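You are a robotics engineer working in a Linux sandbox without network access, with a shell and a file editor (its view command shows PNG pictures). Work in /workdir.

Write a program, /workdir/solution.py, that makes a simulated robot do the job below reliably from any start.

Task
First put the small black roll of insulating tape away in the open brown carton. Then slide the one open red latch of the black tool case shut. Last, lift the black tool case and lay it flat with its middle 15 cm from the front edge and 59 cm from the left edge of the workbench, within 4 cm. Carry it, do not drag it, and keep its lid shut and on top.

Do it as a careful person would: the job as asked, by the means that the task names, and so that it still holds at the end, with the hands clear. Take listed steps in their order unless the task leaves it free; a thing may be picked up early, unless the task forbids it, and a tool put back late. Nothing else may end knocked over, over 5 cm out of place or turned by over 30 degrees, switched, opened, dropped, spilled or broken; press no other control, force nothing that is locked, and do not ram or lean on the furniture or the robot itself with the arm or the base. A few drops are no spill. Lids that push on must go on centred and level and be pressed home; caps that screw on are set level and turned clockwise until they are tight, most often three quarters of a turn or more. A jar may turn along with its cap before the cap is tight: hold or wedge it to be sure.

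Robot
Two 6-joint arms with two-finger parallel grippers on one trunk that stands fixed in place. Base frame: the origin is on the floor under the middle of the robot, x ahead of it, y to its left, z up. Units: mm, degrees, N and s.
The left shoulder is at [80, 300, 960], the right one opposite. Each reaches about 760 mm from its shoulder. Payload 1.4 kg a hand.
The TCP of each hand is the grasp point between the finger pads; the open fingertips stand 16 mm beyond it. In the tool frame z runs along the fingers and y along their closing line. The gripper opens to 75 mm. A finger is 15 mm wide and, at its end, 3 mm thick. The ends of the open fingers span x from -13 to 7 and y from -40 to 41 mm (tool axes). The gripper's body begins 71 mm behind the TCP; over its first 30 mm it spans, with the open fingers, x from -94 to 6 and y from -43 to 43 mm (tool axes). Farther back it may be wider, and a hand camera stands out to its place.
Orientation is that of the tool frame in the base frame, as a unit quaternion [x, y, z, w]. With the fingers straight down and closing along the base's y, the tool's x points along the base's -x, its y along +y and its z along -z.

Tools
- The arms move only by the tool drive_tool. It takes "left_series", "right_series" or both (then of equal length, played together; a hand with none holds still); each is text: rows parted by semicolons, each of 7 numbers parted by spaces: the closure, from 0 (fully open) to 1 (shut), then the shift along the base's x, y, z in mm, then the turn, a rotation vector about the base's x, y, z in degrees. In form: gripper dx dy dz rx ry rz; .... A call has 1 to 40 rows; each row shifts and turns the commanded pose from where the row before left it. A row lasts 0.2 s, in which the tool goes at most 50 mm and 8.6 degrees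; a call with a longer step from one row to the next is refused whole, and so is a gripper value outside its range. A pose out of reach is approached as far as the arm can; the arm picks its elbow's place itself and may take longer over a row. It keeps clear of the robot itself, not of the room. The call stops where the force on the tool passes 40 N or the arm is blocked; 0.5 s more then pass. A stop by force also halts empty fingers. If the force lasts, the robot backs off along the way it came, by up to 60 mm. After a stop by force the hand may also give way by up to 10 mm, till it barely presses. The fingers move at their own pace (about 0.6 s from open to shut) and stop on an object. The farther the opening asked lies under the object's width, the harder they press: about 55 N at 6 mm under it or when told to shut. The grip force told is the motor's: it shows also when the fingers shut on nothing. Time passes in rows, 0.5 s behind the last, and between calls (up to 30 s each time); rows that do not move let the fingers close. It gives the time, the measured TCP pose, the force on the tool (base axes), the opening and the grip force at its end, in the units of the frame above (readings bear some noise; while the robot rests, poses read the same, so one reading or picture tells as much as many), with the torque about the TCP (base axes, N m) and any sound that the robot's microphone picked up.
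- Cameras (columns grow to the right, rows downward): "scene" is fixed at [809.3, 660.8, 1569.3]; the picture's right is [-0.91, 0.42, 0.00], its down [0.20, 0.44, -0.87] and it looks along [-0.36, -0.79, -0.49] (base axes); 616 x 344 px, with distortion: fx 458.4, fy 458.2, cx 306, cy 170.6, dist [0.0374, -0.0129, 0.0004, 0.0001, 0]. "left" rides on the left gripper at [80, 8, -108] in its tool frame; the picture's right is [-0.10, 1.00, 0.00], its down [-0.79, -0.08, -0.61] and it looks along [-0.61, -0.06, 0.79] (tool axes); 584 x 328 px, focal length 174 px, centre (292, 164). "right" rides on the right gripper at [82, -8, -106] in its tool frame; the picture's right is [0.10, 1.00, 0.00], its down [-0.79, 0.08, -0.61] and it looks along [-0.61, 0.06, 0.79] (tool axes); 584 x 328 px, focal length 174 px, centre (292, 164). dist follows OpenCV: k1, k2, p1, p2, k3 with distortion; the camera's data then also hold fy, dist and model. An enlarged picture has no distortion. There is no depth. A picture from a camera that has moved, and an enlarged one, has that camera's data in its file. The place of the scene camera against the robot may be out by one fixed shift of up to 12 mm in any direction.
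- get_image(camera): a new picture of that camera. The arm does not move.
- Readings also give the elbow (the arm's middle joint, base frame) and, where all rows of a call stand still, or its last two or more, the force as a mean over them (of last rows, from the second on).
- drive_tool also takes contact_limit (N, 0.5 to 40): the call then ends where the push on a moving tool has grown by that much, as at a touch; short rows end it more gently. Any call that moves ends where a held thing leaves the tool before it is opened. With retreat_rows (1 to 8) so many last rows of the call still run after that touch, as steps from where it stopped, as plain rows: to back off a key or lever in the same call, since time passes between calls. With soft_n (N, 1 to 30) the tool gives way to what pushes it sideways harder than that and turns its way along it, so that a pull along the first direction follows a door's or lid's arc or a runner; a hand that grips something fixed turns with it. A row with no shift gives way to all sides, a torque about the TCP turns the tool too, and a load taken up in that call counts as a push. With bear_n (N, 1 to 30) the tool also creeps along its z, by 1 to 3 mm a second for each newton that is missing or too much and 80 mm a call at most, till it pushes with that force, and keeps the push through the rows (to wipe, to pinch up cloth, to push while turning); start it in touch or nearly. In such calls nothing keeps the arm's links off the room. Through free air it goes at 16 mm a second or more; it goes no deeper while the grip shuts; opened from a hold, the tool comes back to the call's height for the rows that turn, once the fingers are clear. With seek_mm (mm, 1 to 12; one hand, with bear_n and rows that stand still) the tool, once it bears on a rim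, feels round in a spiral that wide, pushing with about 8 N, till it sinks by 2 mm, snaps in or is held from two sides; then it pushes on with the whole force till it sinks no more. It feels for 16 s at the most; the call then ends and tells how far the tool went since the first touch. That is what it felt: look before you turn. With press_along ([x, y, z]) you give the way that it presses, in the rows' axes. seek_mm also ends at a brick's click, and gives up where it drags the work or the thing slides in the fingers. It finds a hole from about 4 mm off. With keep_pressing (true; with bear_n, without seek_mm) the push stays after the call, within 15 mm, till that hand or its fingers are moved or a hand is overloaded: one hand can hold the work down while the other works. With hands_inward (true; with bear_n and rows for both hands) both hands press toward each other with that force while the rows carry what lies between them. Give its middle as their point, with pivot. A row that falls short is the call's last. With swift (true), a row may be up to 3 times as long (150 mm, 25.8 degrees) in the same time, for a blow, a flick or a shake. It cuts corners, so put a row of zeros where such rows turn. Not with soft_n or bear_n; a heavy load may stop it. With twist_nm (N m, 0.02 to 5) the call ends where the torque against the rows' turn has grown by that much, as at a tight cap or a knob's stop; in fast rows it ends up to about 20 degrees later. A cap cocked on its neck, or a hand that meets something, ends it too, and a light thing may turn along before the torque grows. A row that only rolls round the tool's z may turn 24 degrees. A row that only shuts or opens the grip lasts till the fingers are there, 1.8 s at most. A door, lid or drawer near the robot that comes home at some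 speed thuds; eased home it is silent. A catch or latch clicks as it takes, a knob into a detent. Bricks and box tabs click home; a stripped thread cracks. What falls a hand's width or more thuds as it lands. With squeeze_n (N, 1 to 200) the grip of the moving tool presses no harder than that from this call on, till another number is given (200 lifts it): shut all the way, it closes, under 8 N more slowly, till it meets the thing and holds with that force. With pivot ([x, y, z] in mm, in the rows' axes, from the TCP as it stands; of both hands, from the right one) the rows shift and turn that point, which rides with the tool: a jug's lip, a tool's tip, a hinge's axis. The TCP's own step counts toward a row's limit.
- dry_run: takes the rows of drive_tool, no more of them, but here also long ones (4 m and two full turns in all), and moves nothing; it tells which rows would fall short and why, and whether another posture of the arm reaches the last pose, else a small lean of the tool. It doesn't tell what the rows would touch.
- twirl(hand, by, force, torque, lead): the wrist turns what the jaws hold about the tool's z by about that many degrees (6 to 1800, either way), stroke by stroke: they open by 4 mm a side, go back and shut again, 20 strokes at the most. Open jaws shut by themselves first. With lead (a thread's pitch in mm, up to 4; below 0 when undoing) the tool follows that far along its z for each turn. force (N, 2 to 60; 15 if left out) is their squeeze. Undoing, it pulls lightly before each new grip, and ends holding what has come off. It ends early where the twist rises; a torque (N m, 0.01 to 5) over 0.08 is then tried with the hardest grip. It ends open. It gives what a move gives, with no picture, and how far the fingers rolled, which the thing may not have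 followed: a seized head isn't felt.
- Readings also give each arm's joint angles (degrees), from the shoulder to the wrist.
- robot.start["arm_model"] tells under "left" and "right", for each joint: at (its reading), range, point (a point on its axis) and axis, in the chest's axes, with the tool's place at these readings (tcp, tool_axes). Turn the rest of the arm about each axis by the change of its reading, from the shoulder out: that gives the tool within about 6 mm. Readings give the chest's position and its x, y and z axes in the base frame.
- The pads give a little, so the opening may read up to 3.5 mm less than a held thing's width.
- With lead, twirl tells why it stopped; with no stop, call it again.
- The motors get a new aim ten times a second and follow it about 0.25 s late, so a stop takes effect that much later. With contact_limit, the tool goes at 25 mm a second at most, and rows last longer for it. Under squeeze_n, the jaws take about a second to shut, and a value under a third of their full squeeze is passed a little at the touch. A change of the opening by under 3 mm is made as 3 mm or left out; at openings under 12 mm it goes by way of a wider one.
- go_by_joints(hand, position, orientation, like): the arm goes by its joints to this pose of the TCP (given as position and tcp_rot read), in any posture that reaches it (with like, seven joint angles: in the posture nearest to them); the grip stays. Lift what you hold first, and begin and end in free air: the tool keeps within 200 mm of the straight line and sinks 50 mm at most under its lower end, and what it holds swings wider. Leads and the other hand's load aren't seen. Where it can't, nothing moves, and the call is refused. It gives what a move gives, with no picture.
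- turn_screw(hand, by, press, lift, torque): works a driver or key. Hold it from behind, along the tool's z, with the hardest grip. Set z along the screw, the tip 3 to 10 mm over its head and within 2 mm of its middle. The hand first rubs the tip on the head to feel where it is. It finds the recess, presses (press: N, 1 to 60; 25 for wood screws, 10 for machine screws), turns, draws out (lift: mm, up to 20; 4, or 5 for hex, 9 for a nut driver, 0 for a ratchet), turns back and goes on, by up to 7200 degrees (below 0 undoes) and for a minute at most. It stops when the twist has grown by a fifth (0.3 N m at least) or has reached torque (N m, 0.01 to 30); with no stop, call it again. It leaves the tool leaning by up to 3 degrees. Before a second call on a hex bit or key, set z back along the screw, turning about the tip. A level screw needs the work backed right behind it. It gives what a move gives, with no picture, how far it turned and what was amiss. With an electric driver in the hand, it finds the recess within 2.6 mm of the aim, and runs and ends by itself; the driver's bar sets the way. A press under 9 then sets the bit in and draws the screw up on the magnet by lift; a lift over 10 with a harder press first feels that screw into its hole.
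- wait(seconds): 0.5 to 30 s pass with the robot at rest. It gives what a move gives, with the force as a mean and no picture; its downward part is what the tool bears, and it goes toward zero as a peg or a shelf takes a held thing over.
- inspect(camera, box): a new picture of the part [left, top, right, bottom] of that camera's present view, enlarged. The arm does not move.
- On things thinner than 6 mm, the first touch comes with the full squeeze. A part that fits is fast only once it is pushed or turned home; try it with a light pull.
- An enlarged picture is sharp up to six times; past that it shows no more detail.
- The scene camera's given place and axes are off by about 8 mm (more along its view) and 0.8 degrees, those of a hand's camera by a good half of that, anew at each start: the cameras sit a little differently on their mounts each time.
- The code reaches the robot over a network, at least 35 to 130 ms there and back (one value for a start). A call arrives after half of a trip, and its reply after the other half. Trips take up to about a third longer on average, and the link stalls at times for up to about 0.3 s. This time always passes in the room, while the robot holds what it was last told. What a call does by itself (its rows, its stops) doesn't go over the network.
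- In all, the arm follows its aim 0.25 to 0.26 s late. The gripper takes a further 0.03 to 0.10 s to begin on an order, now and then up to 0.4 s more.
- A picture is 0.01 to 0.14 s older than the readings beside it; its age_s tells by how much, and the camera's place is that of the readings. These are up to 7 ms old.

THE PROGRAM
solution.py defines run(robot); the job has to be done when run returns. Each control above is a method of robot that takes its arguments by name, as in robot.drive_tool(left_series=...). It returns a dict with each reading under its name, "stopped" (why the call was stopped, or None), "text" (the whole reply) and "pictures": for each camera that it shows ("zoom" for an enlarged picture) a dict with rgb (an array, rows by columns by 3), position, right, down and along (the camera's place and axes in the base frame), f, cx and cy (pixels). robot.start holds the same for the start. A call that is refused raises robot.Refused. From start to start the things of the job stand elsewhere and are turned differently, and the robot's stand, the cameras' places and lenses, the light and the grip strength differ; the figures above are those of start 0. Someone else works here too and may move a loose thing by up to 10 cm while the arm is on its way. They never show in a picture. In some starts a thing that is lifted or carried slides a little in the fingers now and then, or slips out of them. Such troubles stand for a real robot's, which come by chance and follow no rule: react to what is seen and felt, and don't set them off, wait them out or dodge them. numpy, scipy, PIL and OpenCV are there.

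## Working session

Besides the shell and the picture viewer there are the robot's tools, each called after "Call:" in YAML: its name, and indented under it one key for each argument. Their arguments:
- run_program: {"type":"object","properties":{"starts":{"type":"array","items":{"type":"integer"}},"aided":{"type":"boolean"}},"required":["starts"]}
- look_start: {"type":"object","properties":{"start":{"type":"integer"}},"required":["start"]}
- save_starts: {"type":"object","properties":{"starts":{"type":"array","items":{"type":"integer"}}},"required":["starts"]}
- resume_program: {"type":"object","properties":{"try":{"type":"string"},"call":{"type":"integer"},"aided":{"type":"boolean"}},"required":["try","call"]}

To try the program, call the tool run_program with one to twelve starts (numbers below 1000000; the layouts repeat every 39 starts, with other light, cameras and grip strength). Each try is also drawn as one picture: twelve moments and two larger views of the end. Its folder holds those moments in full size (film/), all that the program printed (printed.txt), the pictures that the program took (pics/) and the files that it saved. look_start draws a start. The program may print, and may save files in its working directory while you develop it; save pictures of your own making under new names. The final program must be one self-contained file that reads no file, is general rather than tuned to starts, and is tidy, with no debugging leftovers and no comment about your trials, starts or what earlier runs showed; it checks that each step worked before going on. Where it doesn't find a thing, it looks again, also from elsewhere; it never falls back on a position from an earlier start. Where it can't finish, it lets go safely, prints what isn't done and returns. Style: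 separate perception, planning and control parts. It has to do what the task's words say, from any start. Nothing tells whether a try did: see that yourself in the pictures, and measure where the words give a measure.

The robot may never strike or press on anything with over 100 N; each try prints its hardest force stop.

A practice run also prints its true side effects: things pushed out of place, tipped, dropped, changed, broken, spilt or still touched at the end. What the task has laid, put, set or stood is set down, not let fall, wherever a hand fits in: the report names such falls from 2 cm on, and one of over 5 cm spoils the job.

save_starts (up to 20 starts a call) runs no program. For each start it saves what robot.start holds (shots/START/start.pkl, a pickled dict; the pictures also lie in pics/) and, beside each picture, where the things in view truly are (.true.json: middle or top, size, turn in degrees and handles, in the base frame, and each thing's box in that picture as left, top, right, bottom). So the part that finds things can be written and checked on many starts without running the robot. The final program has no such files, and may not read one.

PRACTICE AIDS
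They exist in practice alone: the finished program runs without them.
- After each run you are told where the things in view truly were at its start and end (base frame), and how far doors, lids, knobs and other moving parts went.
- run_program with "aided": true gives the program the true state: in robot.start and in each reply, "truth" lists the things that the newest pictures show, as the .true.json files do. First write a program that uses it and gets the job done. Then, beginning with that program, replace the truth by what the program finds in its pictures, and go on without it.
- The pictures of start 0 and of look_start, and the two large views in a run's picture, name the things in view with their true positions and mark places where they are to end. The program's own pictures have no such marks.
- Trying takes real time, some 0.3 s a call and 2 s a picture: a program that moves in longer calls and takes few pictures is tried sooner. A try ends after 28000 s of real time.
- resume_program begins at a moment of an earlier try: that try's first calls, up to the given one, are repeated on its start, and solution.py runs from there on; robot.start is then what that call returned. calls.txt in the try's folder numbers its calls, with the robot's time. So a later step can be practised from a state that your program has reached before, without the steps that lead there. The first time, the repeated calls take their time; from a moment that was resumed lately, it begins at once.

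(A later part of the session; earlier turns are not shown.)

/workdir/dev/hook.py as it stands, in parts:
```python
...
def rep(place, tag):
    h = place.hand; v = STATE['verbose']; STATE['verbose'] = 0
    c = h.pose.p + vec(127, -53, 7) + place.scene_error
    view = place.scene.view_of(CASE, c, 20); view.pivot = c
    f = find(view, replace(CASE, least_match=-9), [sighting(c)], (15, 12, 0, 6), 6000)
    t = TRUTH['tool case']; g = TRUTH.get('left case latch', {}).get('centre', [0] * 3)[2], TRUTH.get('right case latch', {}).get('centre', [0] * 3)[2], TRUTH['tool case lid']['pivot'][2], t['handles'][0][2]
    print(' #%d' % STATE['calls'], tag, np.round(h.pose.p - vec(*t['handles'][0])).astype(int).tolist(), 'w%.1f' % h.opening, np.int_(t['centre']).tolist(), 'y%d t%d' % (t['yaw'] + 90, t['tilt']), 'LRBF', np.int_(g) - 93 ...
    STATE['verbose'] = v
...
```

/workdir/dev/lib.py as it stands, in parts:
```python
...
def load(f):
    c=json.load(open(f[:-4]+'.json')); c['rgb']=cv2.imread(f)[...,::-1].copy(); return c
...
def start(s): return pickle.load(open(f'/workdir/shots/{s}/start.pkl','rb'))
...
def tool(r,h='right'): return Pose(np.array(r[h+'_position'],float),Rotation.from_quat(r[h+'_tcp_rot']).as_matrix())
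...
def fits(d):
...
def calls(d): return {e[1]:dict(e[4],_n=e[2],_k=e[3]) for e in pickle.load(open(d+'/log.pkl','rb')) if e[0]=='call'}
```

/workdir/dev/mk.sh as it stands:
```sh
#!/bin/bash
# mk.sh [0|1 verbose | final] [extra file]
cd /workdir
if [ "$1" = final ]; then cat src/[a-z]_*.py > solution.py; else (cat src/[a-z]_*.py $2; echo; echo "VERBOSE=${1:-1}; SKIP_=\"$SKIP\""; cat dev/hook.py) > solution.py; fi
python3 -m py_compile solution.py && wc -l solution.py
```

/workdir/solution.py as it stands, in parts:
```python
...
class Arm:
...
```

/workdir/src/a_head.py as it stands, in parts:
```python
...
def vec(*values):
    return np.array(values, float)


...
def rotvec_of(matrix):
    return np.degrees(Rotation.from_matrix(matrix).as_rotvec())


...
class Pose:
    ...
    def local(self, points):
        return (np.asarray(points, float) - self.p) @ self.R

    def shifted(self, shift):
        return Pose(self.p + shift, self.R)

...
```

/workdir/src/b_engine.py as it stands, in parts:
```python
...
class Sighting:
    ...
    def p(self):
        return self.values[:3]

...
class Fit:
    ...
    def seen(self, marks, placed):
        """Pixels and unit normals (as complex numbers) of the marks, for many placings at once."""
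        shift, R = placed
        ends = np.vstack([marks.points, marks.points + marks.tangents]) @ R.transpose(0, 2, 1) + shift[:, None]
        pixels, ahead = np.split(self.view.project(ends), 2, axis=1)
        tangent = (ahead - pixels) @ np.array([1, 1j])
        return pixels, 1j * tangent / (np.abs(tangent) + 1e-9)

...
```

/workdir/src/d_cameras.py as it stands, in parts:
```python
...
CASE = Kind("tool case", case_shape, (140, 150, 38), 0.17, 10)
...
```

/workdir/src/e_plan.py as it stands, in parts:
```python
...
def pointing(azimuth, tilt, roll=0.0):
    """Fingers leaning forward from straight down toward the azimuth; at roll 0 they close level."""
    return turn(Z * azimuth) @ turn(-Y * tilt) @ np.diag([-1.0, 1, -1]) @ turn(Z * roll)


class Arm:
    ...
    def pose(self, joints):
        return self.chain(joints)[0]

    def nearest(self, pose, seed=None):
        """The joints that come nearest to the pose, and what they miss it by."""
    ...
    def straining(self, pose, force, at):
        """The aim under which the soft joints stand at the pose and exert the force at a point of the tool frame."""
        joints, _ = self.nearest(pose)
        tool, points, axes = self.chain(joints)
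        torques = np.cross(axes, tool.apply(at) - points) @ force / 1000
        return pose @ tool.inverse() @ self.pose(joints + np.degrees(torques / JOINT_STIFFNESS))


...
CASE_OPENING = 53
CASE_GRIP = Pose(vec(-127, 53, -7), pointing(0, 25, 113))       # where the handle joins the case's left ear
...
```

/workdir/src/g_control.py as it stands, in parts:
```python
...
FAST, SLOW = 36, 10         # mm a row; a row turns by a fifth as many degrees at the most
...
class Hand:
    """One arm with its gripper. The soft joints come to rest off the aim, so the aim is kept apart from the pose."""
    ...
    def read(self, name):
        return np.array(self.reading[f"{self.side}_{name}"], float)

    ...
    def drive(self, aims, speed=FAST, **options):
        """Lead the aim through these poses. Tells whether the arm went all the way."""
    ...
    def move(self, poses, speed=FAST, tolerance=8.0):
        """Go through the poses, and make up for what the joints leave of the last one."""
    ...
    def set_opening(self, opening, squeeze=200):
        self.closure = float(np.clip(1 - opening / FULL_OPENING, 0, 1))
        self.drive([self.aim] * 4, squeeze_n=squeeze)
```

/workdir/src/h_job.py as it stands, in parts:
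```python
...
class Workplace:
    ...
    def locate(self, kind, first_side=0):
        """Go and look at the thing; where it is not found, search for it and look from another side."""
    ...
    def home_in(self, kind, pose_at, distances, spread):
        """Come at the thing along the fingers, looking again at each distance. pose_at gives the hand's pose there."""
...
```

```bash
cd /workdir; cat runs/014_start39/printed.txt | head -30; tail -45 runs/014_start39/solution.py; cat > dev/t26.py <<'E'
import sys; sys.path.insert(0,'/workdir/dev')
from lib import *
C=calls('/workdir/runs/020_start39')
A=Arm(start(0),'right')
for i in range(44,58):
    c=C[i]
    if c['_n']!='drive_tool': continue
    rows=np.array([r.split() for r in c['_k']['right_series'].split(';')],float)
    print(i,len(rows),'sum',rows[:,1:].sum(0),'p',np.array(c['right_position']),'q',np.array(c['right_joint angles'])[A.used],'F',c['right_ft_force'],c['right_wrist_torque'],c['right_gripper_width'],c['stopped'])
print(C[50]['_k']); print(C[50]['text'][:900])
L=pickle.load(open('/workdir/runs/014_start39/log.pkl','rb'))
for r in L:
    if 'right_position' in r: print(np.array(r['right_position']),np.array(r['right_joint angles'])[A.used],r['right_ft_force'],r['right_gripper_width'])
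E
python3 dev/t26.py
```

```text
lift n7 lag104 [535.0, -326.0, 970.0] t25 F [0.0, 1.0, -14.0] T [0.5, 0.9, 0.3] w 24.7  
     case [649.0, -383.0, 935.0] h [521.0, -369.0, 955.0] yaw -97.0 tilt 7 hinge z 952.0
carry n5 lag87 [459.0, -328.0, 978.0] t26 F [9.0, -1.0, -6.0] T [0.5, 1.0, 0.2] w 24.2  
     case [573.0, -386.0, 940.0] h [445.0, -371.0, 962.0] yaw -98.0 tilt 9 hinge z 955.0
carry n5 lag78 [379.0, -328.0, 979.0] t26 F [8.0, -1.0, -6.0] T [0.4, 0.9, 0.1] w 24.5  
     case [492.0, -388.0, 940.0] h [365.0, -372.0, 963.0] yaw -99.0 tilt 9 hinge z 955.0
wait [379.0, -328.0, 979.0] t26 F [5.0, -1.0, -6.0] T [0.4, 1.0, 0.1] w 24.5  
     case [492.0, -388.0, 940.0] h [364.0, -372.0, 963.0] yaw -98.0 tilt 9 hinge z 955.0
lower n2 lag70 [382.0, -328.0, 959.0] t28 F [4.0, 0.0, -1.0] T [0.1, 0.8, -0.0] w 24.0  
     case [496.0, -389.0, 927.0] h [368.0, -371.0, 946.0] yaw -98.0 tilt 4 hinge z 946.0
lower n1 lag63 [384.0, -326.0, 947.0] t29 F [-1.0, 2.0, 0.0] T [0.1, 0.6, 0.0] w 23.8  
     case [498.0, -389.0, 919.0] h [370.0, -369.0, 938.0] yaw -99.0 tilt 0 hinge z 938.0
unwind n4 lag13 [383.0, -327.0, 944.0] t29 F [-6.0, 4.0, 7.0] T [-0.3, 0.2, 0.1] w 23.8  
     case [498.0, -389.0, 919.0] h [370.0, -369.0, 938.0] yaw -99.0 tilt 0 hinge z 938.0
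open [378.0, -330.0, 930.0] t26 F [-1.0, 1.0, 2.0] T [-0.0, 0.1, 0.1] w 48.7  
     case [498.0, -389.0, 919.0] h [371.0, -369.0, 938.0] yaw -99.0 tilt 0 hinge z 938.0
out [344.0, -332.0, 984.0] t24 F [-0.0, 1.0, -3.0] T [-0.0, -0.1, -0.1] w 48.7  
     case [497.0, -389.0, 919.0] h [369.0, -370.0, 938.0] yaw -99.0 tilt 0 hinge z 938.0
    def cmd(s,p,Rm=None,**kw):
        Rm=s.Rc if Rm is None else Rm
        s.step(np.array(p)-s.pc,np.degrees(R.from_matrix(Rm@s.Rc.T).as_rotvec()),**kw)
        s.pc,s.Rc=np.array(p,float),Rm
        if s.r['stopped']: s.pc,s.Rc=s.p,s.R
    def case(s):
        t=s.truth['tool case']; M=rot([0,0,1],t['yaw']+90)
        return np.array(t['centre'])+[0,0,19],M
    def lift(s,com,W=9.3,up=25,view=True):
        p0,R0=s.p,s.R; q=s.q
        for f,dz in [(.5,0),(1,up),(1.15,up)]:
            s.cmd(*ff(s.K,p0+[0,0,dz],R0,q,[0,0,-W*f],com),speed=10,tag='lift')
            if view: s.szoom(com+[-30,0,20],120)
            print('    ',rel(s))
        s.upd(s.robot.wait(seconds=5)); s.szoom(com+[-30,0,20],120); s.show('wait'); print('    ',rel(s))
        return p0,R0
def rows(d,poses,speed=25,turn=5,**kw):
    out=[]
    for p,Rm in poses:
        dp=np.array(p)-d.pc; rv=np.degrees(R.from_matrix(Rm@d.Rc.T).as_rotvec())
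        n=int(max(1,np.ceil(np.linalg.norm(dp)/speed),np.ceil(np.linalg.norm(rv)/turn)))
        out+=[' '.join('%.3f'%v for v in [d.g,*(dp/n),*(rv/n)])]*n
        d.pc,d.Rc=np.array(p,float),Rm
    tag=kw.pop('tag','')
    d.upd(d.robot.drive_tool(right_series=';'.join(out),**kw)); d.show(tag+' n%d lag%.0f'%(len(out),np.linalg.norm(d.pc-d.p)))
    if d.r['stopped']: d.pc,d.Rc=d.p,d.R
def rel(d):
    t=d.truth['tool case']; return 'case %s h %s yaw %s tilt %s hinge z %s'%(t['centre'],t['handles'][0],t['yaw'],t['tilt'],d.truth['tool case lid']['pivot'][2])
def run(robot):
    d=D2(robot); d.g=1
    d.pic('scene'); d.scene=d.log[-1]['pictures']['scene']
    p0,R0,q=d.p,d.R,d.q
    arm=np.array([125,-55,0.]); W=[0,0,-9.3]
    def L(dp,f=1): return ff(d.K,p0+dp,R0,q,np.array(W)*f,p0+dp+arm)
    def look(): d.szoom(d.p+[100,-50,0],150); print('    ',rel(d))
    rows(d,[L([0,0,0]),L([0,0,50])],tag='lift'); look()
    rows(d,[L([-k*16,0,50]) for k in range(1,6)],tag='carry'); look()
    rows(d,[L([-k*16,0,50]) for k in range(6,11)],tag='carry'); look(); d.pic()
    d.upd(robot.wait(seconds=10)); d.show('wait'); look()
    rows(d,[L([-160,0,20])],tag='lower'); look()
    rows(d,[L([-160,0,0])],tag='lower'); look()
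    rows(d,[L([-160,0,0],0)],tag='unwind'); look()
    d.cmd(d.pc,g=0.35,n=3,tag='open'); look()
    d.cmd(d.pc-70*d.R[:,2],tag='out'); look()
    d.save()
45 5 sum [ 18.4  -0.6 -38.1  -0.6   0.   -0.7] p [ 547.7 -332.6  929.4] q [-10.1  25.5  91.4  39.4  86.1 106.5] F [-0.6, -0.4, 2.2] [0.01, 0.09, 0.04] 53.0 None
46 1 sum [-1.7  0.9 -5.4  0.1  0.4 -0.1] p [ 547.1 -331.9  924.3] q [-10.   25.9  91.8  39.   86.  106.5] F [-0.7, 0.4, 2.9] [-0.02, 0.09, 0.01] 53.0 None
48 4 sum [0. 0. 0. 0. 0. 0.] p [ 542.5 -322.9  921.1] q [ -9.2  25.7  92.3  38.9  85.8 101.3] F [1.0, -1.5, 1.6] [0.03, 1.44, 1.45] 28.3 None
50 7 sum [ 37.7   2.4 144.5  -5.5 -17.9   6.5] p [ 501.8 -316.2  936.7] q [-9.  26.7 83.1 60.  86.7 99.7] F [4.9, -0.1, -2.3] [0.03, 1.09, 0.21] 22.3 stopped in row 7 (right hand): the arm was blocked; the commanded pose is now the measured one
52 13 sum [ -6.3 -22.7 114.9  -3.8 -29.7  -0.4] p [ 436.8 -324.7  942.1] q [-13.3  10.  105.5  51.6  83.1 100.1] F [-0.3, -1.9, -8.0] [0.74, 0.92, 0.08] 22.1 stopped in row 13 (right hand): the arm was blocked; the commanded pose is now the measured one
54 12 sum [-32.4 -25.6  98.9  -8.6 -25.2   3.2] p [ 423.3 -352.5 1013.7] q [-20.5 -10.2 119.   35.6  77.9  92.7] F [4.8, -2.0, -9.5] [0.6, 0.74, -0.03] 22.1 None
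56 11 sum [ -42.2    9.6 -119.9    4.2   15.9   -1.5] p [ 386.6 -342.9  931.8] q [-20.5  -9.1 132.6  29.3  79.2  90.7] F [8.0, -4.6, -6.9] [0.37, 0.77, 0.27] 22.1 None
{'right_series': '1.000 11.277 0.288 20.543 -1.382 -4.458 1.626; 1.000 11.277 0.288 20.543 -1.382 -4.458 1.626; 1.000 11.277 0.288 20.543 -1.382 -4.458 1.626; 1.000 11.277 0.288 20.543 -1.382 -4.458 1.626; 1.000 -2.460 0.401 20.779 -0.003 -0.017 -0.000; 1.000 -2.460 0.401 20.779 -0.003 -0.017 -0.000; 1.000 -2.460 0.401 20.779 -0.003 -0.017 -0.000'}
clock: 92.6
left_position: [340.9, 300.1, 1049.8]
left_tcp_rot: [0.001, 0.984, 0.001, 0.176]
left_ft_force: [0.1, 0.9, -0.7]
left_wrist_torque: [0.0, -0.05, -0.01]
left_gripper_width: 74.9
left_grasp_force: 0.1
left_joint angles: [0.1, -5.3, 0.0, 93.5, 71.5, 90.1, 0.0]
left_elbow: [56.0, 300.0, 1223.1]
right_position: [501.8, -316.2, 936.7]
right_tcp_rot: [0.808, 0.582, 0.083, 0.042]
right_ft_force: [4.9, -0.1, -2.3]
right_wrist_torque: [0.03, 1.09, 0.21]
right_gripper_width: 22.3
right_grasp_force: 50.8
right_joint angles: [-9.0, 26.7, 0.0, 83.1, 60.0, 86.7, 99.7]
right_elbow: [196.8, -322.1, 1196.0]
right joints allow a turn about the tool's z of: [10.0, -220.0]
chest position: [0.2, -0.1, 960.1]
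chest axes: [[1.0, 0.0, -0.0001], [0.0, 1.0, 0.0001], [0.0001, -0.0001, 1.0]]
stops so far: 1
stopped in row 7 (right hand): the arm was blocked; the commanded pose is now the measured one
[ 537.4 -324.   932.6] [ -9.9  22.2  96.2  35.8  84.6 101.3] [2.4, -0.4, 2.9] 24.7
[ 535.1 -325.7  970. ] [-10.1  21.1  88.5  46.1  84.8 103.7] [0.4, 1.2, -14.5] 24.7
[ 459.4 -327.5  977.9] [-12.7   4.1 108.1  42.9  83.7 102.5] [8.6, -0.8, -6.2] 24.2
[ 379.2 -328.   979.4] [-16.9 -13.2 123.5  45.2  82.1  99.1] [7.8, -0.7, -5.8] 24.5
[ 378.9 -328.2  979.3] [-17.  -13.2 123.5  45.1  82.1  99.1] [4.9, -1.1, -6.4] 24.5
[ 382.  -328.   958.6] [-17.  -13.1 129.1  37.4  81.6  98.2] [3.8, 0.2, -0.8] 24.0
[ 384.3 -326.1  946.7] [-16.8 -12.9 132.6  32.2  81.1  97.8] [-1.2, 2.3, 0.0] 23.8
[ 382.9 -327.4  944.4] [-17.1 -12.5 132.4  32.8  81.   97.6] [-6.1, 3.6, 7.4] 23.8
[ 377.9 -329.8  930. ] [-17.2 -11.2 133.6  32.4  82.2  98.5] [-0.8, 1.3, 1.5] 48.7
[ 343.8 -331.5  984. ] [-19.7 -20.1 126.7  50.3  82.1  97. ] [-0.1, 0.8, -2.9] 48.7
```

```bash
cd /workdir; cat > dev/x2.py <<'E'
def run(robot):
    h = Hand(robot, 'right')
    h.set_opening(0, 20)
    top = Pose(vec(400, -330, 940), pointing(0, 15))
    def row(d, n, rv=(0,0,0)):
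        r = robot.drive_tool(right_series='; '.join(['1 %.2f %.2f %.2f %.2f %.2f %.2f' % (*d, *rv)] * n)); h.reading = r
        print('  ', d, rv, n, np.round(h.pose.p).tolist(), np.round(r['right_ft_force']).tolist(), (r['stopped'] or '')[8:50], 't%.1f' % r['clock'])
        return r['stopped']
    def reset():
        robot.drive_tool(right_series='1 0 0 45; 1 0 0 45; 1 0 0 45'); h.reading = robot.go_by_joints(hand='right', position=top.p.tolist(), orientation=Rotation.from_matrix(top.R).as_quat().tolist())
        h.aim = top
        h.move([top.shifted(-24 * Z)], SLOW, 3); print('at', np.round(h.pose.p), h.reading['clock'])
    h.move([top.shifted(60 * Z)])
    for step, n in ((5, 30), (10, 15), (25, 6)):
        reset(); row((0, 0, -step), n)
    reset()
    for i in range(10):
        if row((0, 0, -15), 1): break
    reset()
    for i in range(4):
        if row((0, 0, -20), 2): break
    robot.drive_tool(right_series='1 0 0 45; 1 0 0 45; 1 0 0 45')
E
dev/mk.sh 0 dev/x2.py
```

```text
1440 solution.py
```

Call:
run_program:
  starts: [39]
  aided: true

```text
start 39: the program crashed; ended at 7 s after 3 calls; force stops 0; side effects: none; picture: runs/021_start39/film.png
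truly, at the start (base frame, mm): insulating tape roll middle [670.0, -420.0, 984.0], turned -90.0 degrees; small carton middle [441.0, 16.0, 934.0], turned -178.0 degrees; left case latch middle [561.0, -258.0, 938.0], slid to 26.0 (shut 0.0, open 26.0); tool case middle [663.0, -385.0, 919.0], turned -90.0 degrees; workbench top top [680.0, -660.0, 900.0], turned -90.0 degrees; cable scrap middle [622.0, 471.0, 904.0], turned -50.0 degrees; side carton flap middle [394.0, 15.0, 986.0], turned to 0.0 degrees (shut -130.0, open 80.0); back carton flap middle [443.0, -48.0, 1001.0], turned to -0.0 degrees (shut -100.0, open 104.0); right case latch middle [548.0, -489.0, 938.0], slid to 0.0 (shut 0.0, open 26.0); cable scrap middle [683.0, 490.0, 904.0], turned -90.0 degrees; tool case lid middle [665.0, -385.0, 962.0], turned to -0.0 degrees (shut 0.0, open 175.0); wired control panel middle [696.0, -83.0, 922.0], turned -90.0 degrees; flux pen middle [641.0, -601.0, 910.0], turned 138.0 degrees
truly, at the end (base frame, mm): insulating tape roll middle [670.0, -420.0, 984.0], turned -90.0 degrees; small carton middle [441.0, 16.0, 934.0], turned -178.0 degrees; left case latch middle [561.0, -258.0, 938.0], slid to 26.0 (shut 0.0, open 26.0); tool case middle [663.0, -385.0, 919.0], turned -90.0 degrees; workbench top top [680.0, -660.0, 900.0], turned -90.0 degrees; right case latch middle [548.0, -489.0, 938.0], slid to 0.0 (shut 0.0, open 26.0); tool case lid middle [665.0, -385.0, 962.0], turned to -0.0 degrees (shut 0.0, open 175.0); back carton flap middle [443.0, -48.0, 1001.0], turned to -0.0 degrees (shut -100.0, open 104.0); cable scrap middle [622.0, 471.0, 904.0], turned -50.0 degrees; side carton flap middle [394.0, 15.0, 986.0], turned to 0.0 degrees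 (shut -130.0, open 80.0); cable scrap middle [683.0, 490.0, 904.0], turned -90.0 degrees; flux pen middle [641.0, -601.0, 910.0], turned 138.0 degrees; flux pen cap middle [636.0, -633.0, 910.0], turned 99.0 degrees; wired control panel middle [696.0, -83.0, 922.0], turned -90.0 degrees
truly, parts that move: left case latch slides from 0 (shut) to 26 (open) mm: 26 at the start, 26 to 26 on the way, 26 at the end; side carton flap turns from -130 (shut) to 80 (open) degrees: 0 at the start, 0 to 0 on the way, 0 at the end; back carton flap turns from -100 (shut) to 104 (open) degrees: -0 at the start, -0 to -0 on the way, -0 at the end; right case latch slides from 0 (shut) to 26 (open) mm: 0 at the start, 0 to 0 on the way, 0 at the end; tool case lid turns from 0 (shut) to 175 (open) degrees: -0 at the start, -0 to -0 on the way, -0 at the end
Traceback (most recent call last):
  File "solution.py", line 1438, in run
    _run(Spy(robot))
    ~~~~^^^^^^^^^^^^
  File "solution.py", line 1375, in run
    reset(); row((0, 0, -step), n)
    ~~~~~^^
  File "solution.py", line 1370, in reset
    robot.drive_tool(right_series='1 0 0 45; 1 0 0 45; 1 0 0 45'); h.reading = robot.go_by_joints(hand='right', position=top.p.tolist(), orientation=Rotation.from_matrix(top.R).as_quat().tolist())
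    ~~~~~~~~~~~~~~~~^^^^^^^^^^^^^^^^^^^^^^^^^^^^^^^^^^^^^^^^^^^^^
  File "solution.py", line 1398, in g
    r = f(**k); STATE['calls'] += 1; s._t(r)
Refused: a row must be a list of 7 entries
```

```bash
cd /workdir; sed -i "s/1 0 0 45; 1 0 0 45; 1 0 0 45/1 0 0 40 0 0 0; 1 0 0 40 0 0 0; 1 0 0 40 0 0 0/g" dev/x2.py; dev/mk.sh 0 dev/x2.py
```

```text
1440 solution.py
```

Call:
run_program:
  starts: [39]
  aided: true

```text
start 39: the program ran to its end; ended at 38 s after 28 calls; force stops 5, the hardest at 59 N; side effects: none; picture: runs/022_start39/film.png
truly, at the start (base frame, mm): insulating tape roll middle [670.0, -420.0, 984.0], turned -90.0 degrees; small carton middle [441.0, 16.0, 934.0], turned -178.0 degrees; left case latch middle [561.0, -258.0, 938.0], slid to 26.0 (shut 0.0, open 26.0); tool case middle [663.0, -385.0, 919.0], turned -90.0 degrees; workbench top top [680.0, -660.0, 900.0], turned -90.0 degrees; cable scrap middle [622.0, 471.0, 904.0], turned -50.0 degrees; side carton flap middle [394.0, 15.0, 986.0], turned to 0.0 degrees (shut -130.0, open 80.0); back carton flap middle [443.0, -48.0, 1001.0], turned to -0.0 degrees (shut -100.0, open 104.0); right case latch middle [548.0, -489.0, 938.0], slid to 0.0 (shut 0.0, open 26.0); cable scrap middle [683.0, 490.0, 904.0], turned -90.0 degrees; tool case lid middle [665.0, -385.0, 962.0], turned to -0.0 degrees (shut 0.0, open 175.0); wired control panel middle [696.0, -83.0, 922.0], turned -90.0 degrees; flux pen middle [641.0, -601.0, 910.0], turned 138.0 degrees
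truly, at the end (base frame, mm): insulating tape roll middle [670.0, -420.0, 984.0], turned -90.0 degrees; small carton middle [441.0, 16.0, 934.0], turned -178.0 degrees; left case latch middle [561.0, -258.0, 938.0], slid to 26.0 (shut 0.0, open 26.0); tool case middle [663.0, -385.0, 919.0], turned -90.0 degrees; workbench top top [680.0, -660.0, 900.0], turned -90.0 degrees; right case latch middle [548.0, -489.0, 938.0], slid to 0.0 (shut 0.0, open 26.0); tool case lid middle [665.0, -385.0, 962.0], turned to -0.0 degrees (shut 0.0, open 175.0); cable scrap middle [622.0, 471.0, 904.0], turned -50.0 degrees; back carton flap middle [443.0, -48.0, 1001.0], turned to -0.0 degrees (shut -100.0, open 104.0); side carton flap middle [394.0, 15.0, 986.0], turned to 0.0 degrees (shut -130.0, open 80.0); cable scrap middle [683.0, 490.0, 904.0], turned -90.0 degrees; flux pen middle [641.0, -601.0, 910.0], turned 138.0 degrees; flux pen cap middle [636.0, -633.0, 910.0], turned 99.0 degrees; wired control panel middle [696.0, -83.0, 922.0], turned -90.0 degrees
truly, parts that move: left case latch slides from 0 (shut) to 26 (open) mm: 26 at the start, 26 to 26 on the way, 26 at the end; side carton flap turns from -130 (shut) to 80 (open) degrees: 0 at the start, 0 to 0 on the way, 0 at the end; back carton flap turns from -100 (shut) to 104 (open) degrees: -0 at the start, -0 to -0 on the way, -0 at the end; right case latch slides from 0 (shut) to 26 (open) mm: 0 at the start, 0 to 0 on the way, 0 at the end; tool case lid turns from 0 (shut) to 175 (open) degrees: -0 at the start, -0 to -0 on the way, -0 at the end
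 #3 out of reach [-4.0, 1.0, -3.9]
at [ 397. -331.  916.] 10.8
 #6 stopped in row 16 (right hand): the force on the tool passed its limit [-1.3, 0.0, 6.2]
   (0, 0, -5) (0, 0, 0) 30 [388.0, -329.0, 915.0] [-1.0, 0.0, 6.0] in row 16 (right hand): the force on the t t14.4
at [ 400. -330.  916.] 17.6
 #10 stopped in row 8 (right hand): the force on the tool passed its limit  [-2.1, 0.2, 5.8]
   (0, 0, -10) (0, 0, 0) 15 [390.0, -330.0, 915.0] [-2.0, 0.0, 6.0] in row 8 (right hand): the force on the to t19.8
at [ 399. -330.  917.] 23.0
 #14 stopped in row 4 (right hand): the force on the tool passed its limit  [-2.2, 0.2, 5.0]
   (0, 0, -25) (0, 0, 0) 6 [387.0, -329.0, 915.0] [-2.0, 0.0, 5.0] in row 4 (right hand): the force on the to t24.3
at [ 398. -329.  916.] 27.6
   (0, 0, -15) (0, 0, 0) 1 [398.0, -331.0, 915.0] [1.0, -0.0, 13.0]  t28.3
   (0, 0, -15) (0, 0, 0) 1 [398.0, -330.0, 914.0] [-2.0, 0.0, 19.0]  t29.1
   (0, 0, -15) (0, 0, 0) 1 [398.0, -330.0, 910.0] [-5.0, 0.0, 28.0]  t29.8
   (0, 0, -15) (0, 0, 0) 1 [396.0, -330.0, 908.0] [-9.0, 0.0, 34.0]  t30.6
 #22 stopped in row 1 (right hand): the force on the tool passed its limit  [-1.0, 0.9, 5.7]
   (0, 0, -15) (0, 0, 0) 1 [388.0, -329.0, 915.0] [-1.0, 1.0, 6.0] in row 1 (right hand): the force on the to t31.4
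at [ 399. -330.  917.] 34.8
   (0, 0, -20) (0, 0, 0) 2 [400.0, -330.0, 913.0] [-4.0, 0.0, 25.0]  t35.7
 #27 stopped in row 2 (right hand): the force on the tool passed its limit  [-1.3, -0.6, 5.3]
   (0, 0, -20) (0, 0, 0) 2 [389.0, -329.0, 915.0] [-1.0, -1.0, 5.0] in row 2 (right hand): the force on the to t36.8
```

```bash
cd /workdir; cat > dev/x3.py <<'E'
def carry_case(place):
    hand = place.hand
    case = place.locate(CASE, 1)
    hand.set_opening(CASE_OPENING)
    place.home_in(CASE, lambda seen: seen.pose @ CASE_GRIP, (95, 45), (10, 7, 2, 2))
    rep(place, 'in')
    print('aim', hand.aim.p.tolist(), Rotation.from_matrix(hand.aim.R).as_quat().tolist())
    hand.drive([hand.aim])
    return True
E
dev/mk.sh 0 dev/x3.py
```

```text
1427 solution.py
```

Call:
run_program:
  starts: [39,41]
  aided: true

```text
start 39: the program ran to its end; ended at 181 s after 101 calls; force stops 0; side effects: none; picture: runs/023_start39/film.png
truly, at the start (base frame, mm): insulating tape roll middle [670.0, -420.0, 984.0], turned -90.0 degrees; small carton middle [441.0, 16.0, 934.0], turned -178.0 degrees; left case latch middle [561.0, -258.0, 938.0], slid to 26.0 (shut 0.0, open 26.0); tool case middle [663.0, -385.0, 919.0], turned -90.0 degrees; workbench top top [680.0, -660.0, 900.0], turned -90.0 degrees; cable scrap middle [622.0, 471.0, 904.0], turned -50.0 degrees; side carton flap middle [394.0, 15.0, 986.0], turned to 0.0 degrees (shut -130.0, open 80.0); back carton flap middle [443.0, -48.0, 1001.0], turned to -0.0 degrees (shut -100.0, open 104.0); right case latch middle [548.0, -489.0, 938.0], slid to 0.0 (shut 0.0, open 26.0); cable scrap middle [683.0, 490.0, 904.0], turned -90.0 degrees; tool case lid middle [665.0, -385.0,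 962.0], turned to -0.0 degrees (shut 0.0, open 175.0); wired control panel middle [696.0, -83.0, 922.0], turned -90.0 degrees; flux pen middle [641.0, -601.0, 910.0], turned 138.0 degrees
truly, at the end (base frame, mm): insulating tape roll middle [445.0, 35.0, 932.0], turned -83.0 degrees; small carton middle [441.0, 16.0, 934.0], turned -178.0 degrees; left case latch middle [549.0, -282.0, 938.0], slid to -0.0 (shut 0.0, open 26.0); tool case middle [664.0, -386.0, 919.0], turned -90.0 degrees; tool case lid middle [665.0, -386.0, 962.0], turned to -0.0 degrees (shut 0.0, open 175.0); wired control panel middle [696.0, -83.0, 922.0], turned -90.0 degrees; side carton flap middle [394.0, 15.0, 986.0], turned to 0.0 degrees (shut -130.0, open 80.0); back carton flap middle [443.0, -48.0, 1001.0], turned to -0.0 degrees (shut -100.0, open 104.0); flux pen cap middle [636.0, -633.0, 910.0], turned 99.0 degrees; left battery release tab middle [805.0, -561.0, 927.0], slid to -0.0 (shut 0.0, open 3.0); drill battery middle [788.0, -597.0, 922.0], turned -123.0 degrees; terminal block middle [900.0, -279.0, 907.0], turned -72.0 degrees; cable scrap middle [622.0, 471.0, 904.0], turned -50.0 degrees; ball bearing middle [680.0, -686.0, 905.0], turned -90.0 degrees; cordless drill middle [800.0, -597.0, 1040.0], turned -123.0 degrees; drill trigger middle [808.0, -610.0, 1055.0], slid to -0.0 (shut 0.0, open 8.0)
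truly, parts that move: left case latch slides from 0 (shut) to 26 (open) mm: 26 at the start, -0 to 26 on the way, -0 at the end; side carton flap turns from -130 (shut) to 80 (open) degrees: 0 at the start, 0 to 0 on the way, 0 at the end; back carton flap turns from -100 (shut) to 104 (open) degrees: -0 at the start, -0 to -0 on the way, -0 at the end; right case latch slides from 0 (shut) to 26 (open) mm: 0 at the start, 0 to 0 on the way, 0 at the end; tool case lid turns from 0 (shut) to 175 (open) degrees: -0 at the start, -0 to -0 on the way, -0 at the end; lamp upper arm turns from -30 (shut) to 50 (open) degrees: -0 at the start, -0 to -0 on the way, -0 at the end; drill trigger slides from 0 (shut) to 8 (open) mm: -0 at the start, -0 to -0 on the way, -0 at the end; lamp lower arm turns from -3 (shut) to 45 (open) degrees: -0 at the start, -0 to -0 on the way, -0 at the end
survey done
stow_tape done
{1: np.float64(27.4), -1: np.float64(1.3)}
 #82 heard click
{1: np.float64(1.3), -1: np.float64(1.8)}
shut_latch done
 #100 in [11, 54, -14] w53.0 [664, -386, 919] y0 t0 LRBF [0 0 0 0] seen m0.49 [-1, 1, 0]
aim [547.1539068125388, -331.19166630529367, 919.6950282635308] [0.8316384480668363, 0.5182443478308006, 0.16883216172682078, 0.10628258937879079]
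carry_case done

start 41: the program crashed; ended at 11 s after 8 calls; force stops 0; side effects: none; picture: runs/023_start41/film.png
truly, at the start (base frame, mm): insulating tape roll middle [620.0, -420.0, 984.0], turned -90.0 degrees; small carton middle [470.0, -119.0, 934.0], turned -12.0 degrees; left case latch middle [511.0, -258.0, 938.0], slid to 26.0 (shut 0.0, open 26.0); tool case middle [613.0, -385.0, 919.0], turned -90.0 degrees; workbench top top [630.0, -660.0, 900.0], turned -90.0 degrees; right case latch middle [498.0, -489.0, 938.0], slid to 0.0 (shut 0.0, open 26.0); cable scrap middle [572.0, 471.0, 904.0], turned -50.0 degrees; tool case lid middle [615.0, -385.0, 962.0], turned to -0.0 degrees (shut 0.0, open 175.0); flux pen middle [591.0, -601.0, 910.0], turned 138.0 degrees; cable scrap middle [633.0, 490.0, 904.0], turned -90.0 degrees; back carton flap middle [483.0, -56.0, 1001.0], turned to -0.0 degrees (shut -100.0, open 104.0); flux pen cap middle [586.0, -633.0, 910.0], turned 99.0 degrees; brass spacer middle [487.0, -143.0, 914.0], turned 28.0 degrees; brass spacer middle [468.0, -119.0, 914.0], turned 8.0 degrees; side carton flap middle [516.0, -128.0, 986.0], turned to 0.0 degrees (shut -130.0, open 80.0)
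truly, at the end (base frame, mm): insulating tape roll middle [620.0, -420.0, 984.0], turned -90.0 degrees; small carton middle [470.0, -119.0, 934.0], turned -12.0 degrees; left case latch middle [511.0, -258.0, 938.0], slid to 26.0 (shut 0.0, open 26.0); tool case middle [613.0, -385.0, 919.0], turned -90.0 degrees; workbench top top [630.0, -660.0, 900.0], turned -90.0 degrees; right case latch middle [498.0, -489.0, 938.0], slid to 0.0 (shut 0.0, open 26.0); cable scrap middle [572.0, 471.0, 904.0], turned -50.0 degrees; cable scrap middle [633.0, 490.0, 904.0], turned -90.0 degrees; back carton flap middle [483.0, -56.0, 1001.0], turned to -0.0 degrees (shut -100.0, open 104.0); tool case lid middle [615.0, -385.0, 962.0], turned to -0.0 degrees (shut 0.0, open 175.0); flux pen middle [591.0, -601.0, 910.0], turned 138.0 degrees; flux pen cap middle [586.0, -633.0, 910.0], turned 99.0 degrees; brass spacer middle [441.0, -134.0, 914.0], turned -12.0 degrees; brass spacer middle [487.0, -143.0, 914.0], turned 28.0 degrees; brass spacer middle [468.0, -119.0, 914.0], turned 8.0 degrees; side carton flap middle [516.0, -128.0, 986.0], turned to 0.0 degrees (shut -130.0, open 80.0)
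truly, parts that move: left case latch slides from 0 (shut) to 26 (open) mm: 26 at the start, 26 to 26 on the way, 26 at the end; right case latch slides from 0 (shut) to 26 (open) mm: 0 at the start, 0 to 0 on the way, 0 at the end; tool case lid turns from 0 (shut) to 175 (open) degrees: -0 at the start, -0 to -0 on the way, -0 at the end; back carton flap turns from -100 (shut) to 104 (open) degrees: -0 at the start, -0 to -0 on the way, -0 at the end; side carton flap turns from -130 (shut) to 80 (open) degrees: 0 at the start, 0 to 0 on the way, 0 at the end
Traceback (most recent call last):
  File "solution.py", line 1425, in run
    _run(Spy(robot))
    ~~~~^^^^^^^^^^^^
  File "solution.py", line 1358, in run
    if step(place):
       ~~~~^^^^^^^
  File "solution.py", line 1079, in survey
    raise Trouble(f"the {kind.name} was not found")
<run_path>.Trouble: the tool case was not found
```

```bash
cd /workdir; cat dev/sf.py; python3 - <<'E'
import sys; sys.path.insert(0,'/workdir/dev')
from lib import *
for f in fits('/workdir/runs/023_start41'): print(f['call'],f['kind'].name,f['found'].values,round(f['found'].match,2),f['truth'] and f['truth']['centre'])
E
python3 dev/sf.py 41 7,8 2 1.5
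```

```text
# sf.py START calls(comma or a-b) [cols] [scale]: show fits / pictures of these calls
exec(open('/workdir/dev/lib.py').read())
d=lastrun(sys.argv[1]) if sys.argv[1].isdigit() else '/workdir/runs/'+sys.argv[1]
want=[]
for x in sys.argv[2].split(','):
    a=x.split('-'); want+=list(range(int(a[0]),int(a[-1])+1))
k=float(sys.argv[4]) if len(sys.argv)>4 else .8
F={f['call']:f for f in fits(d)}; ims=[]; C=calls(d)
for c in want:
    if c in F: f=F[c]; ims.append(draw(f['view'],f['kind'].shape,f['found'],k,txt='%d %.2f'%(c,f['found'].match)))
    else:
        for p in C.get(c,{}).get('pictures',{}).values():
            im=cv2.resize(cv2.convertScaleAbs(cv2.imdecode(p['rgb'],1)[...,::-1].copy(),alpha=1.3),None,fx=k,fy=k,interpolation=cv2.INTER_AREA if k<1 else cv2.INTER_CUBIC); cv2.putText(im,str(c),(5,18),0,.55,(0,255,255),1); ims.append(im)
sheet(ims,int(sys.argv[3]) if len(sys.argv)>3 else 3); print(len(ims))
6 workbench's corner [299.7 199.  898.6  -0.    2.   -3.5  -1.2] 0.42 [300.0, 200.0, 900]
7 tool case [ 323.4 -513.   936.4    2.6   -0.     0.1   -0. ] 0.16 [613.0, -385.0, 919.0]
8 tool case [ 329.1 -515.5  935.9    0.8   -0.     0.1   -0. ] 0.1 [613.0, -385.0, 919.0]
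2
```

View /workdir/pics/a.png

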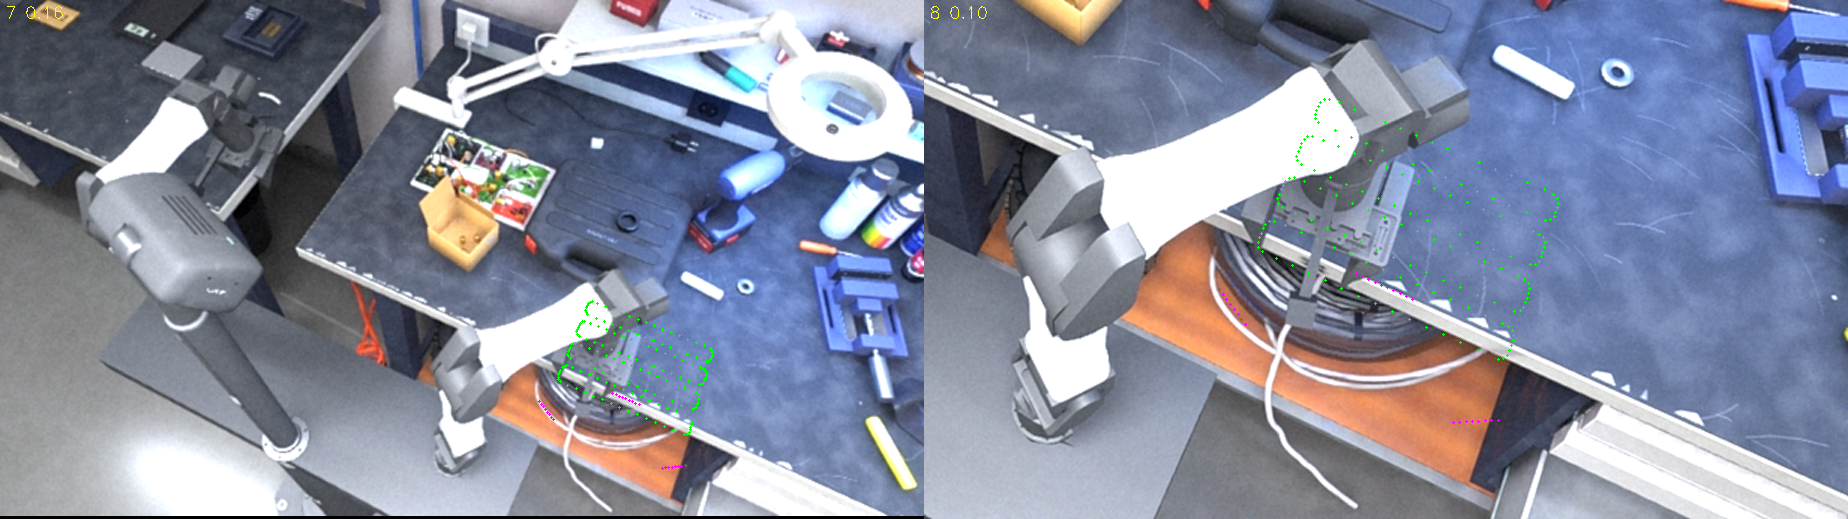

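```bash
cd /workdir; cat > dev/x2.py <<'E'
def run(robot):
    h = Hand(robot, 'right'); A = h.arm
    h.set_opening(0, 20)
    top = Pose(vec(560, -700, 935), pointing(-40, 50))
    top = Pose(vec(520, -200, 935), pointing(10, 50))
    def reset():
        h.aim = h.pose
        h.drive([h.pose.shifted(70 * Z)])
        h.reading = robot.go_by_joints(hand='right', position=top.p.tolist(), orientation=Rotation.from_matrix(top.R).as_quat().tolist())
        h.aim = top
        h.move([top.shifted(-20 * Z)], SLOW, 3); print('at', np.round(h.pose.p), h.joints)
    def go(aims, speed):
        aim = aims[-1]; q = A.nearest(aim, h.joints)[0]
        ok = h.drive(aims, speed)
        print('  lag', np.round(aim.p - h.pose.p).tolist(), 'dq', np.round(q - h.joints).tolist(), 'F', np.round(h.read('ft_force')).tolist(), (h.reading['stopped'] or '')[8:22])
        return ok
    h.move([h.pose.shifted(120 * Z)])
    reset(); q = A.nearest(h.aim, h.joints)[0]
    for k in range(3, 14):
        if not go([A.pose(q + vec(0, 0, 0, 3 * k, 0, 0))], 20): break
    reset(); q = A.nearest(h.aim, h.joints)[0]
    go([A.pose(q + vec(0, 0, 0, k, 0, 0)) for k in range(1, 40)], 40)
    reset(); a = h.aim
    for k in range(3, 12):
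        if not go([a.shifted(-15 * k * Z)], 20): break
    h.aim = h.pose
    h.drive([h.pose.shifted(70 * Z)])
E
dev/mk.sh 0 dev/x2.py
```

```text
1445 solution.py
```

Call:
run_program:
  starts: [39]
  aided: true

```text
start 39: the program ran to its end; ended at 33 s after 20 calls; force stops 1, the hardest at 40 N; side effects: none; picture: runs/024_start39/film.png
truly, at the start (base frame, mm): insulating tape roll middle [670.0, -420.0, 984.0], turned -90.0 degrees; small carton middle [441.0, 16.0, 934.0], turned -178.0 degrees; left case latch middle [561.0, -258.0, 938.0], slid to 26.0 (shut 0.0, open 26.0); tool case middle [663.0, -385.0, 919.0], turned -90.0 degrees; workbench top top [680.0, -660.0, 900.0], turned -90.0 degrees; cable scrap middle [622.0, 471.0, 904.0], turned -50.0 degrees; side carton flap middle [394.0, 15.0, 986.0], turned to 0.0 degrees (shut -130.0, open 80.0); back carton flap middle [443.0, -48.0, 1001.0], turned to -0.0 degrees (shut -100.0, open 104.0); right case latch middle [548.0, -489.0, 938.0], slid to 0.0 (shut 0.0, open 26.0); cable scrap middle [683.0, 490.0, 904.0], turned -90.0 degrees; tool case lid middle [665.0, -385.0, 962.0], turned to -0.0 degrees (shut 0.0, open 175.0); wired control panel middle [696.0, -83.0, 922.0], turned -90.0 degrees; flux pen middle [641.0, -601.0, 910.0], turned 138.0 degrees
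truly, at the end (base frame, mm): insulating tape roll middle [670.0, -420.0, 984.0], turned -90.0 degrees; small carton middle [441.0, 16.0, 934.0], turned -178.0 degrees; left case latch middle [561.0, -258.0, 938.0], slid to 26.0 (shut 0.0, open 26.0); tool case middle [663.0, -385.0, 919.0], turned -90.0 degrees; back carton flap middle [443.0, -48.0, 1001.0], turned to -0.0 degrees (shut -100.0, open 104.0); wired control panel middle [696.0, -83.0, 922.0], turned -90.0 degrees; tool case lid middle [665.0, -385.0, 962.0], turned to -0.0 degrees (shut 0.0, open 175.0); side carton flap middle [394.0, 15.0, 986.0], turned to 0.0 degrees (shut -130.0, open 80.0); cable scrap middle [622.0, 471.0, 904.0], turned -50.0 degrees; cable scrap middle [683.0, 490.0, 904.0], turned -90.0 degrees; lamp lower arm middle [830.0, -117.0, 1137.0], turned to -0.0 degrees (shut -3.0, open 45.0); terminal block middle [900.0, -279.0, 907.0], turned -72.0 degrees; lamp swivel middle [828.0, 49.0, 1002.0], turned to -0.0 degrees (shut -100.0, open 5.0); mains lead middle [961.0, -177.0, 903.0]
truly, parts that move: left case latch slides from 0 (shut) to 26 (open) mm: 26 at the start, 26 to 26 on the way, 26 at the end; side carton flap turns from -130 (shut) to 80 (open) degrees: 0 at the start, 0 to 0 on the way, 0 at the end; back carton flap turns from -100 (shut) to 104 (open) degrees: -0 at the start, -0 to -0 on the way, -0 at the end; right case latch slides from 0 (shut) to 26 (open) mm: 0 at the start, 0 to 0 on the way, 0 at the end; tool case lid turns from 0 (shut) to 175 (open) degrees: -0 at the start, -0 to -0 on the way, -0 at the end; lamp lower arm turns from -3 (shut) to 45 (open) degrees: -0 at the start, -0 to -0 on the way, -0 at the end; lamp swivel turns from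 -100 (shut) to 5 (open) degrees: -0 at the start, -0 to -0 on the way, -0 at the end
 #3 out of reach [-2.4, 0.5, -4.1]
at [ 519. -202.  914.] [ 12.6  15.2 114.9   0.4  92.    1.7]
  lag [-24.0, -4.0, -23.0] dq [0.0, 1.0, 1.0, 5.0, 0.0, 0.0] F [0.0, -1.0, 1.0] 
  lag [-34.0, -6.0, -29.0] dq [0.0, 1.0, 1.0, 8.0, 0.0, 0.0] F [5.0, 1.0, 2.0] 
  lag [-41.0, -8.0, -34.0] dq [0.0, 1.0, 1.0, 9.0, 0.0, 0.0] F [6.0, 0.0, 2.0] 
  lag [-50.0, -10.0, -38.0] dq [0.0, 1.0, 2.0, 10.0, -0.0, 0.0] F [5.0, 0.0, 3.0] 
  lag [-56.0, -12.0, -43.0] dq [-0.0, 1.0, 3.0, 11.0, -0.0, 0.0] F [8.0, 1.0, 4.0] 
 #11 stopped in row 1 (right hand): the arm was blocked (hand on something  [0.0, -0.3, -0.6]
  lag [-72.0, -15.0, -52.0] dq [0.0, 2.0, 3.0, 14.0, -0.0, 0.0] F [0.0, -0.0, -1.0] in row 1 (righ
at [ 520. -200.  915.] [ 12.9  15.2 115.1  -0.4  92.3   1.9]
 #15 stopped in row 39 (right hand): the arm was blocked (hand on something [0.2, -0.3, 0.2]
  lag [-111.0, -24.0, -62.0] dq [0.0, 3.0, 4.0, 21.0, -0.0, -0.0] F [0.0, -0.0, 0.0] in row 39 (rig
at [ 520. -199.  916.] [ 13.   14.9 115.2  -0.4  92.3   1.8]
 #19 stopped in row 3 (right hand): the force on the tool passed its limit  [-0.6, -0.3, 0.0]
  lag [-8.0, -1.0, -45.0] dq [-0.0, 5.0, 2.0, -4.0, -0.0, -0.0] F [-1.0, -0.0, 0.0] in row 3 (righ
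```

```bash
cd /workdir; cat > dev/t27.py <<'E'
import sys; sys.path.insert(0,'/workdir/dev')
from lib import *
A=Arm(start(0),'right')
L=pickle.load(open('/workdir/runs/014_start39/log.pkl','rb'))
R=[r for r in L if 'right_position' in r]
T0=tool(R[0]); at=T0.local(T0.p+vec(125,-55,0))
for r,dp,f in zip(R[1:],[(0,0,50),(-80,0,50),(-160,0,50),(-160,0,50),(-160,0,20),(-160,0,0),(-160,0,0)],[1,1,1,1,1,1,0]):
    aim=A.straining(T0.shifted(vec(*dp)),f*9.3*Z,at); T=tool(r); q=np.array(r['right_joint angles'])[A.used]
    print(aim.p-T.p,rotvec_of(aim.R@T.R.T),A.nearest(aim,q)[0]-q, 'err',T.p-T0.p-dp,rotvec_of(T.R@T0.R.T))
print(open('/workdir/runs/024_start39/calls.txt').read()[:600])
C=calls('/workdir/runs/024_start39'); print(C[11]['stopped'],C[15]['text'][-400:])
E
python3 dev/t27.py; grep -h -i "blocked" runs/01[0-3]*/printed.txt | cut -c1-200; cat runs/013_start39/printed.txt | tail -32
```

```text
[43.2 -2.4 94.9] [ -4.  -19.4   3.1] [  0.2  -4.6  -4.6 -10.3  -1.2  -2.7] err [ -2.3  -1.7 -12.6] [ 1.2  1.6 -2.4]
[40.4 -1.8 77. ] [ -4.8 -17.9   4.3] [  0.3  -4.1  -3.5 -10.5  -1.6  -3.7] err [ 2.  -3.5 -4.7] [ 1.4  0.7 -3.4]
[40.3 -2.7 66.4] [ -5.3 -17.    5.1] [  0.4  -3.3  -3.5 -10.5  -2.3  -4.1] err [ 1.8 -4.  -3.2] [ 1.4  0.7 -3.9]
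[40.6 -2.5 66.5] [ -5.3 -17.    5.1] [  0.5  -3.3  -3.5 -10.4  -2.3  -4.1] err [ 1.5 -4.2 -3.3] [ 1.4  0.7 -3.9]
[40.6 -3.6 56.8] [ -4.9 -14.9   4.1] [ 0.5 -2.2 -3.1 -9.8 -1.8 -3.2] err [ 4.6 -4.   6. ] [ 1.1 -1.4 -2.9]
[40.2 -6.1 48.2] [ -4.5 -13.4   3.4] [ 0.3 -1.1 -2.8 -9.7 -1.3 -2.8] err [ 6.9 -2.1 14.1] [ 0.8 -2.9 -2.2]
[ -5.5   3.4 -11.8] [-1.1  2.2  2.2] [ 0.6  1.3  0.6  0.3  0.8 -2.2] err [ 5.5 -3.4 11.8] [ 1.1 -2.2 -2.2]
1 5.8 s drive_tool
2 7.1 s drive_tool
3 7.9 s drive_tool
4 9.1 s go_by_joints
5 10.3 s drive_tool
6 11.5 s drive_tool
7 12.2 s drive_tool
8 13.0 s drive_tool
9 13.8 s drive_tool
10 14.5 s drive_tool
11 15.8 s drive_tool
12 16.7 s drive_tool
13 17.6 s go_by_joints
14 18.7 s drive_tool
15 27.6 s drive_tool
16 28.5 s drive_tool
17 29.5 s go_by_joints
18 30.6 s drive_tool
19 31.9 s drive_tool
20 32.8 s drive_tool

stopped in row 1 (right hand): the arm was blocked (hand on something outside); the commanded pose is now the measured one ight_joint angles: [12.8, 12.7, 0.0, 111.3, 17.5, 92.4, 2.1]
right_elbow: [136.0, -283.0, 1217.9]
right joints allow a turn about the tool's z of: [120.0, -120.0]
chest position: [0.1, 0.0, 960.1]
chest axes: [[1.0, 0.0, 0.0], [0.0, 1.0, 0.0], [0.0, 0.0, 1.0]]
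stops so far: 2
stopped in row 39 (right hand): the arm was blocked (hand on something outside); the commanded pose is now the measured one
10  p [ 528.3 -387.9 1139.3] tilt 38.8 az 1.3 F [-5.7, 1.8, -7.9] T [0.08, -0.04, 0.18] w 25.0 55.0 stopped in row 3 (right hand): the arm was blocked; the commanded pose is now the measured one []
lift [570.0, -387.0, 949.0] t59 F [1.0, -0.0, -2.0] T [0.2, -0.2, 0.1] w 23.8  8 (right hand): the arm was blocked; the comm 
lift [525.0, -323.0, 946.0] t22 F [2.0, -2.0, 0.0] T [-0.1, 0.8, 0.0] w 23.0  2 (right hand): the arm was blocked; the comm 
(array([-10.47285655,  22.31326834,  95.97168085,  37.08383662,
        85.59577045, 105.48628824]), np.float64(0.00019408371260170546))
pre [498.0, -331.0, 1012.0] t25 F [-6.0, 1.0, -2.0] T [0.1, 0.0, 0.1] w 53.0  
mid [527.0, -332.0, 965.0] t26 F [-1.0, 0.0, 2.0] T [0.0, 0.0, 0.1] w 53.0  
in [537.0, -333.0, 932.0] t26 F [-1.0, -0.0, 4.0] T [0.1, 0.1, 0.0] w 53.0  
[ 536. -332.  931.] case [663.0, -385.0, 919.0] tilt 0 z [900.0, 938.0]
shut [537.0, -324.0, 932.0] t26 F [2.0, -1.0, 3.0] T [-0.1, 1.0, 0.9] w 24.7  
case [656.0, -378.0, 926.0] tilt 7 z [891.0, 962.0]
lift [538.0, -323.0, 934.0] t27 F [-5.0, 1.0, -8.0] T [0.2, 0.8, 0.2] w 24.7  
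     case [656.0, -378.0, 926.0] tilt 7 z [891.0, 962.0]
lift [538.0, -323.0, 952.0] t26 F [-3.0, 0.0, -13.0] T [0.4, 1.0, 0.1] w 25.0  
     case [654.0, -379.0, 923.0] tilt 2 z [899.0, 948.0]
lift [525.0, -323.0, 946.0] t22 F [2.0, -2.0, 0.0] T [-0.1, 0.8, 0.0] w 23.0  2 (right hand): the arm was blocked; the comm 
     case [644.0, -376.0, 919.0] tilt 0 z [900.0, 938.0]
wait [525.0, -323.0, 946.0] t22 F [1.0, -1.0, -0.0] T [-0.0, 0.7, 0.0] w 23.0  
     case [644.0, -376.0, 919.0] tilt 0 z [900.0, 938.0]
```

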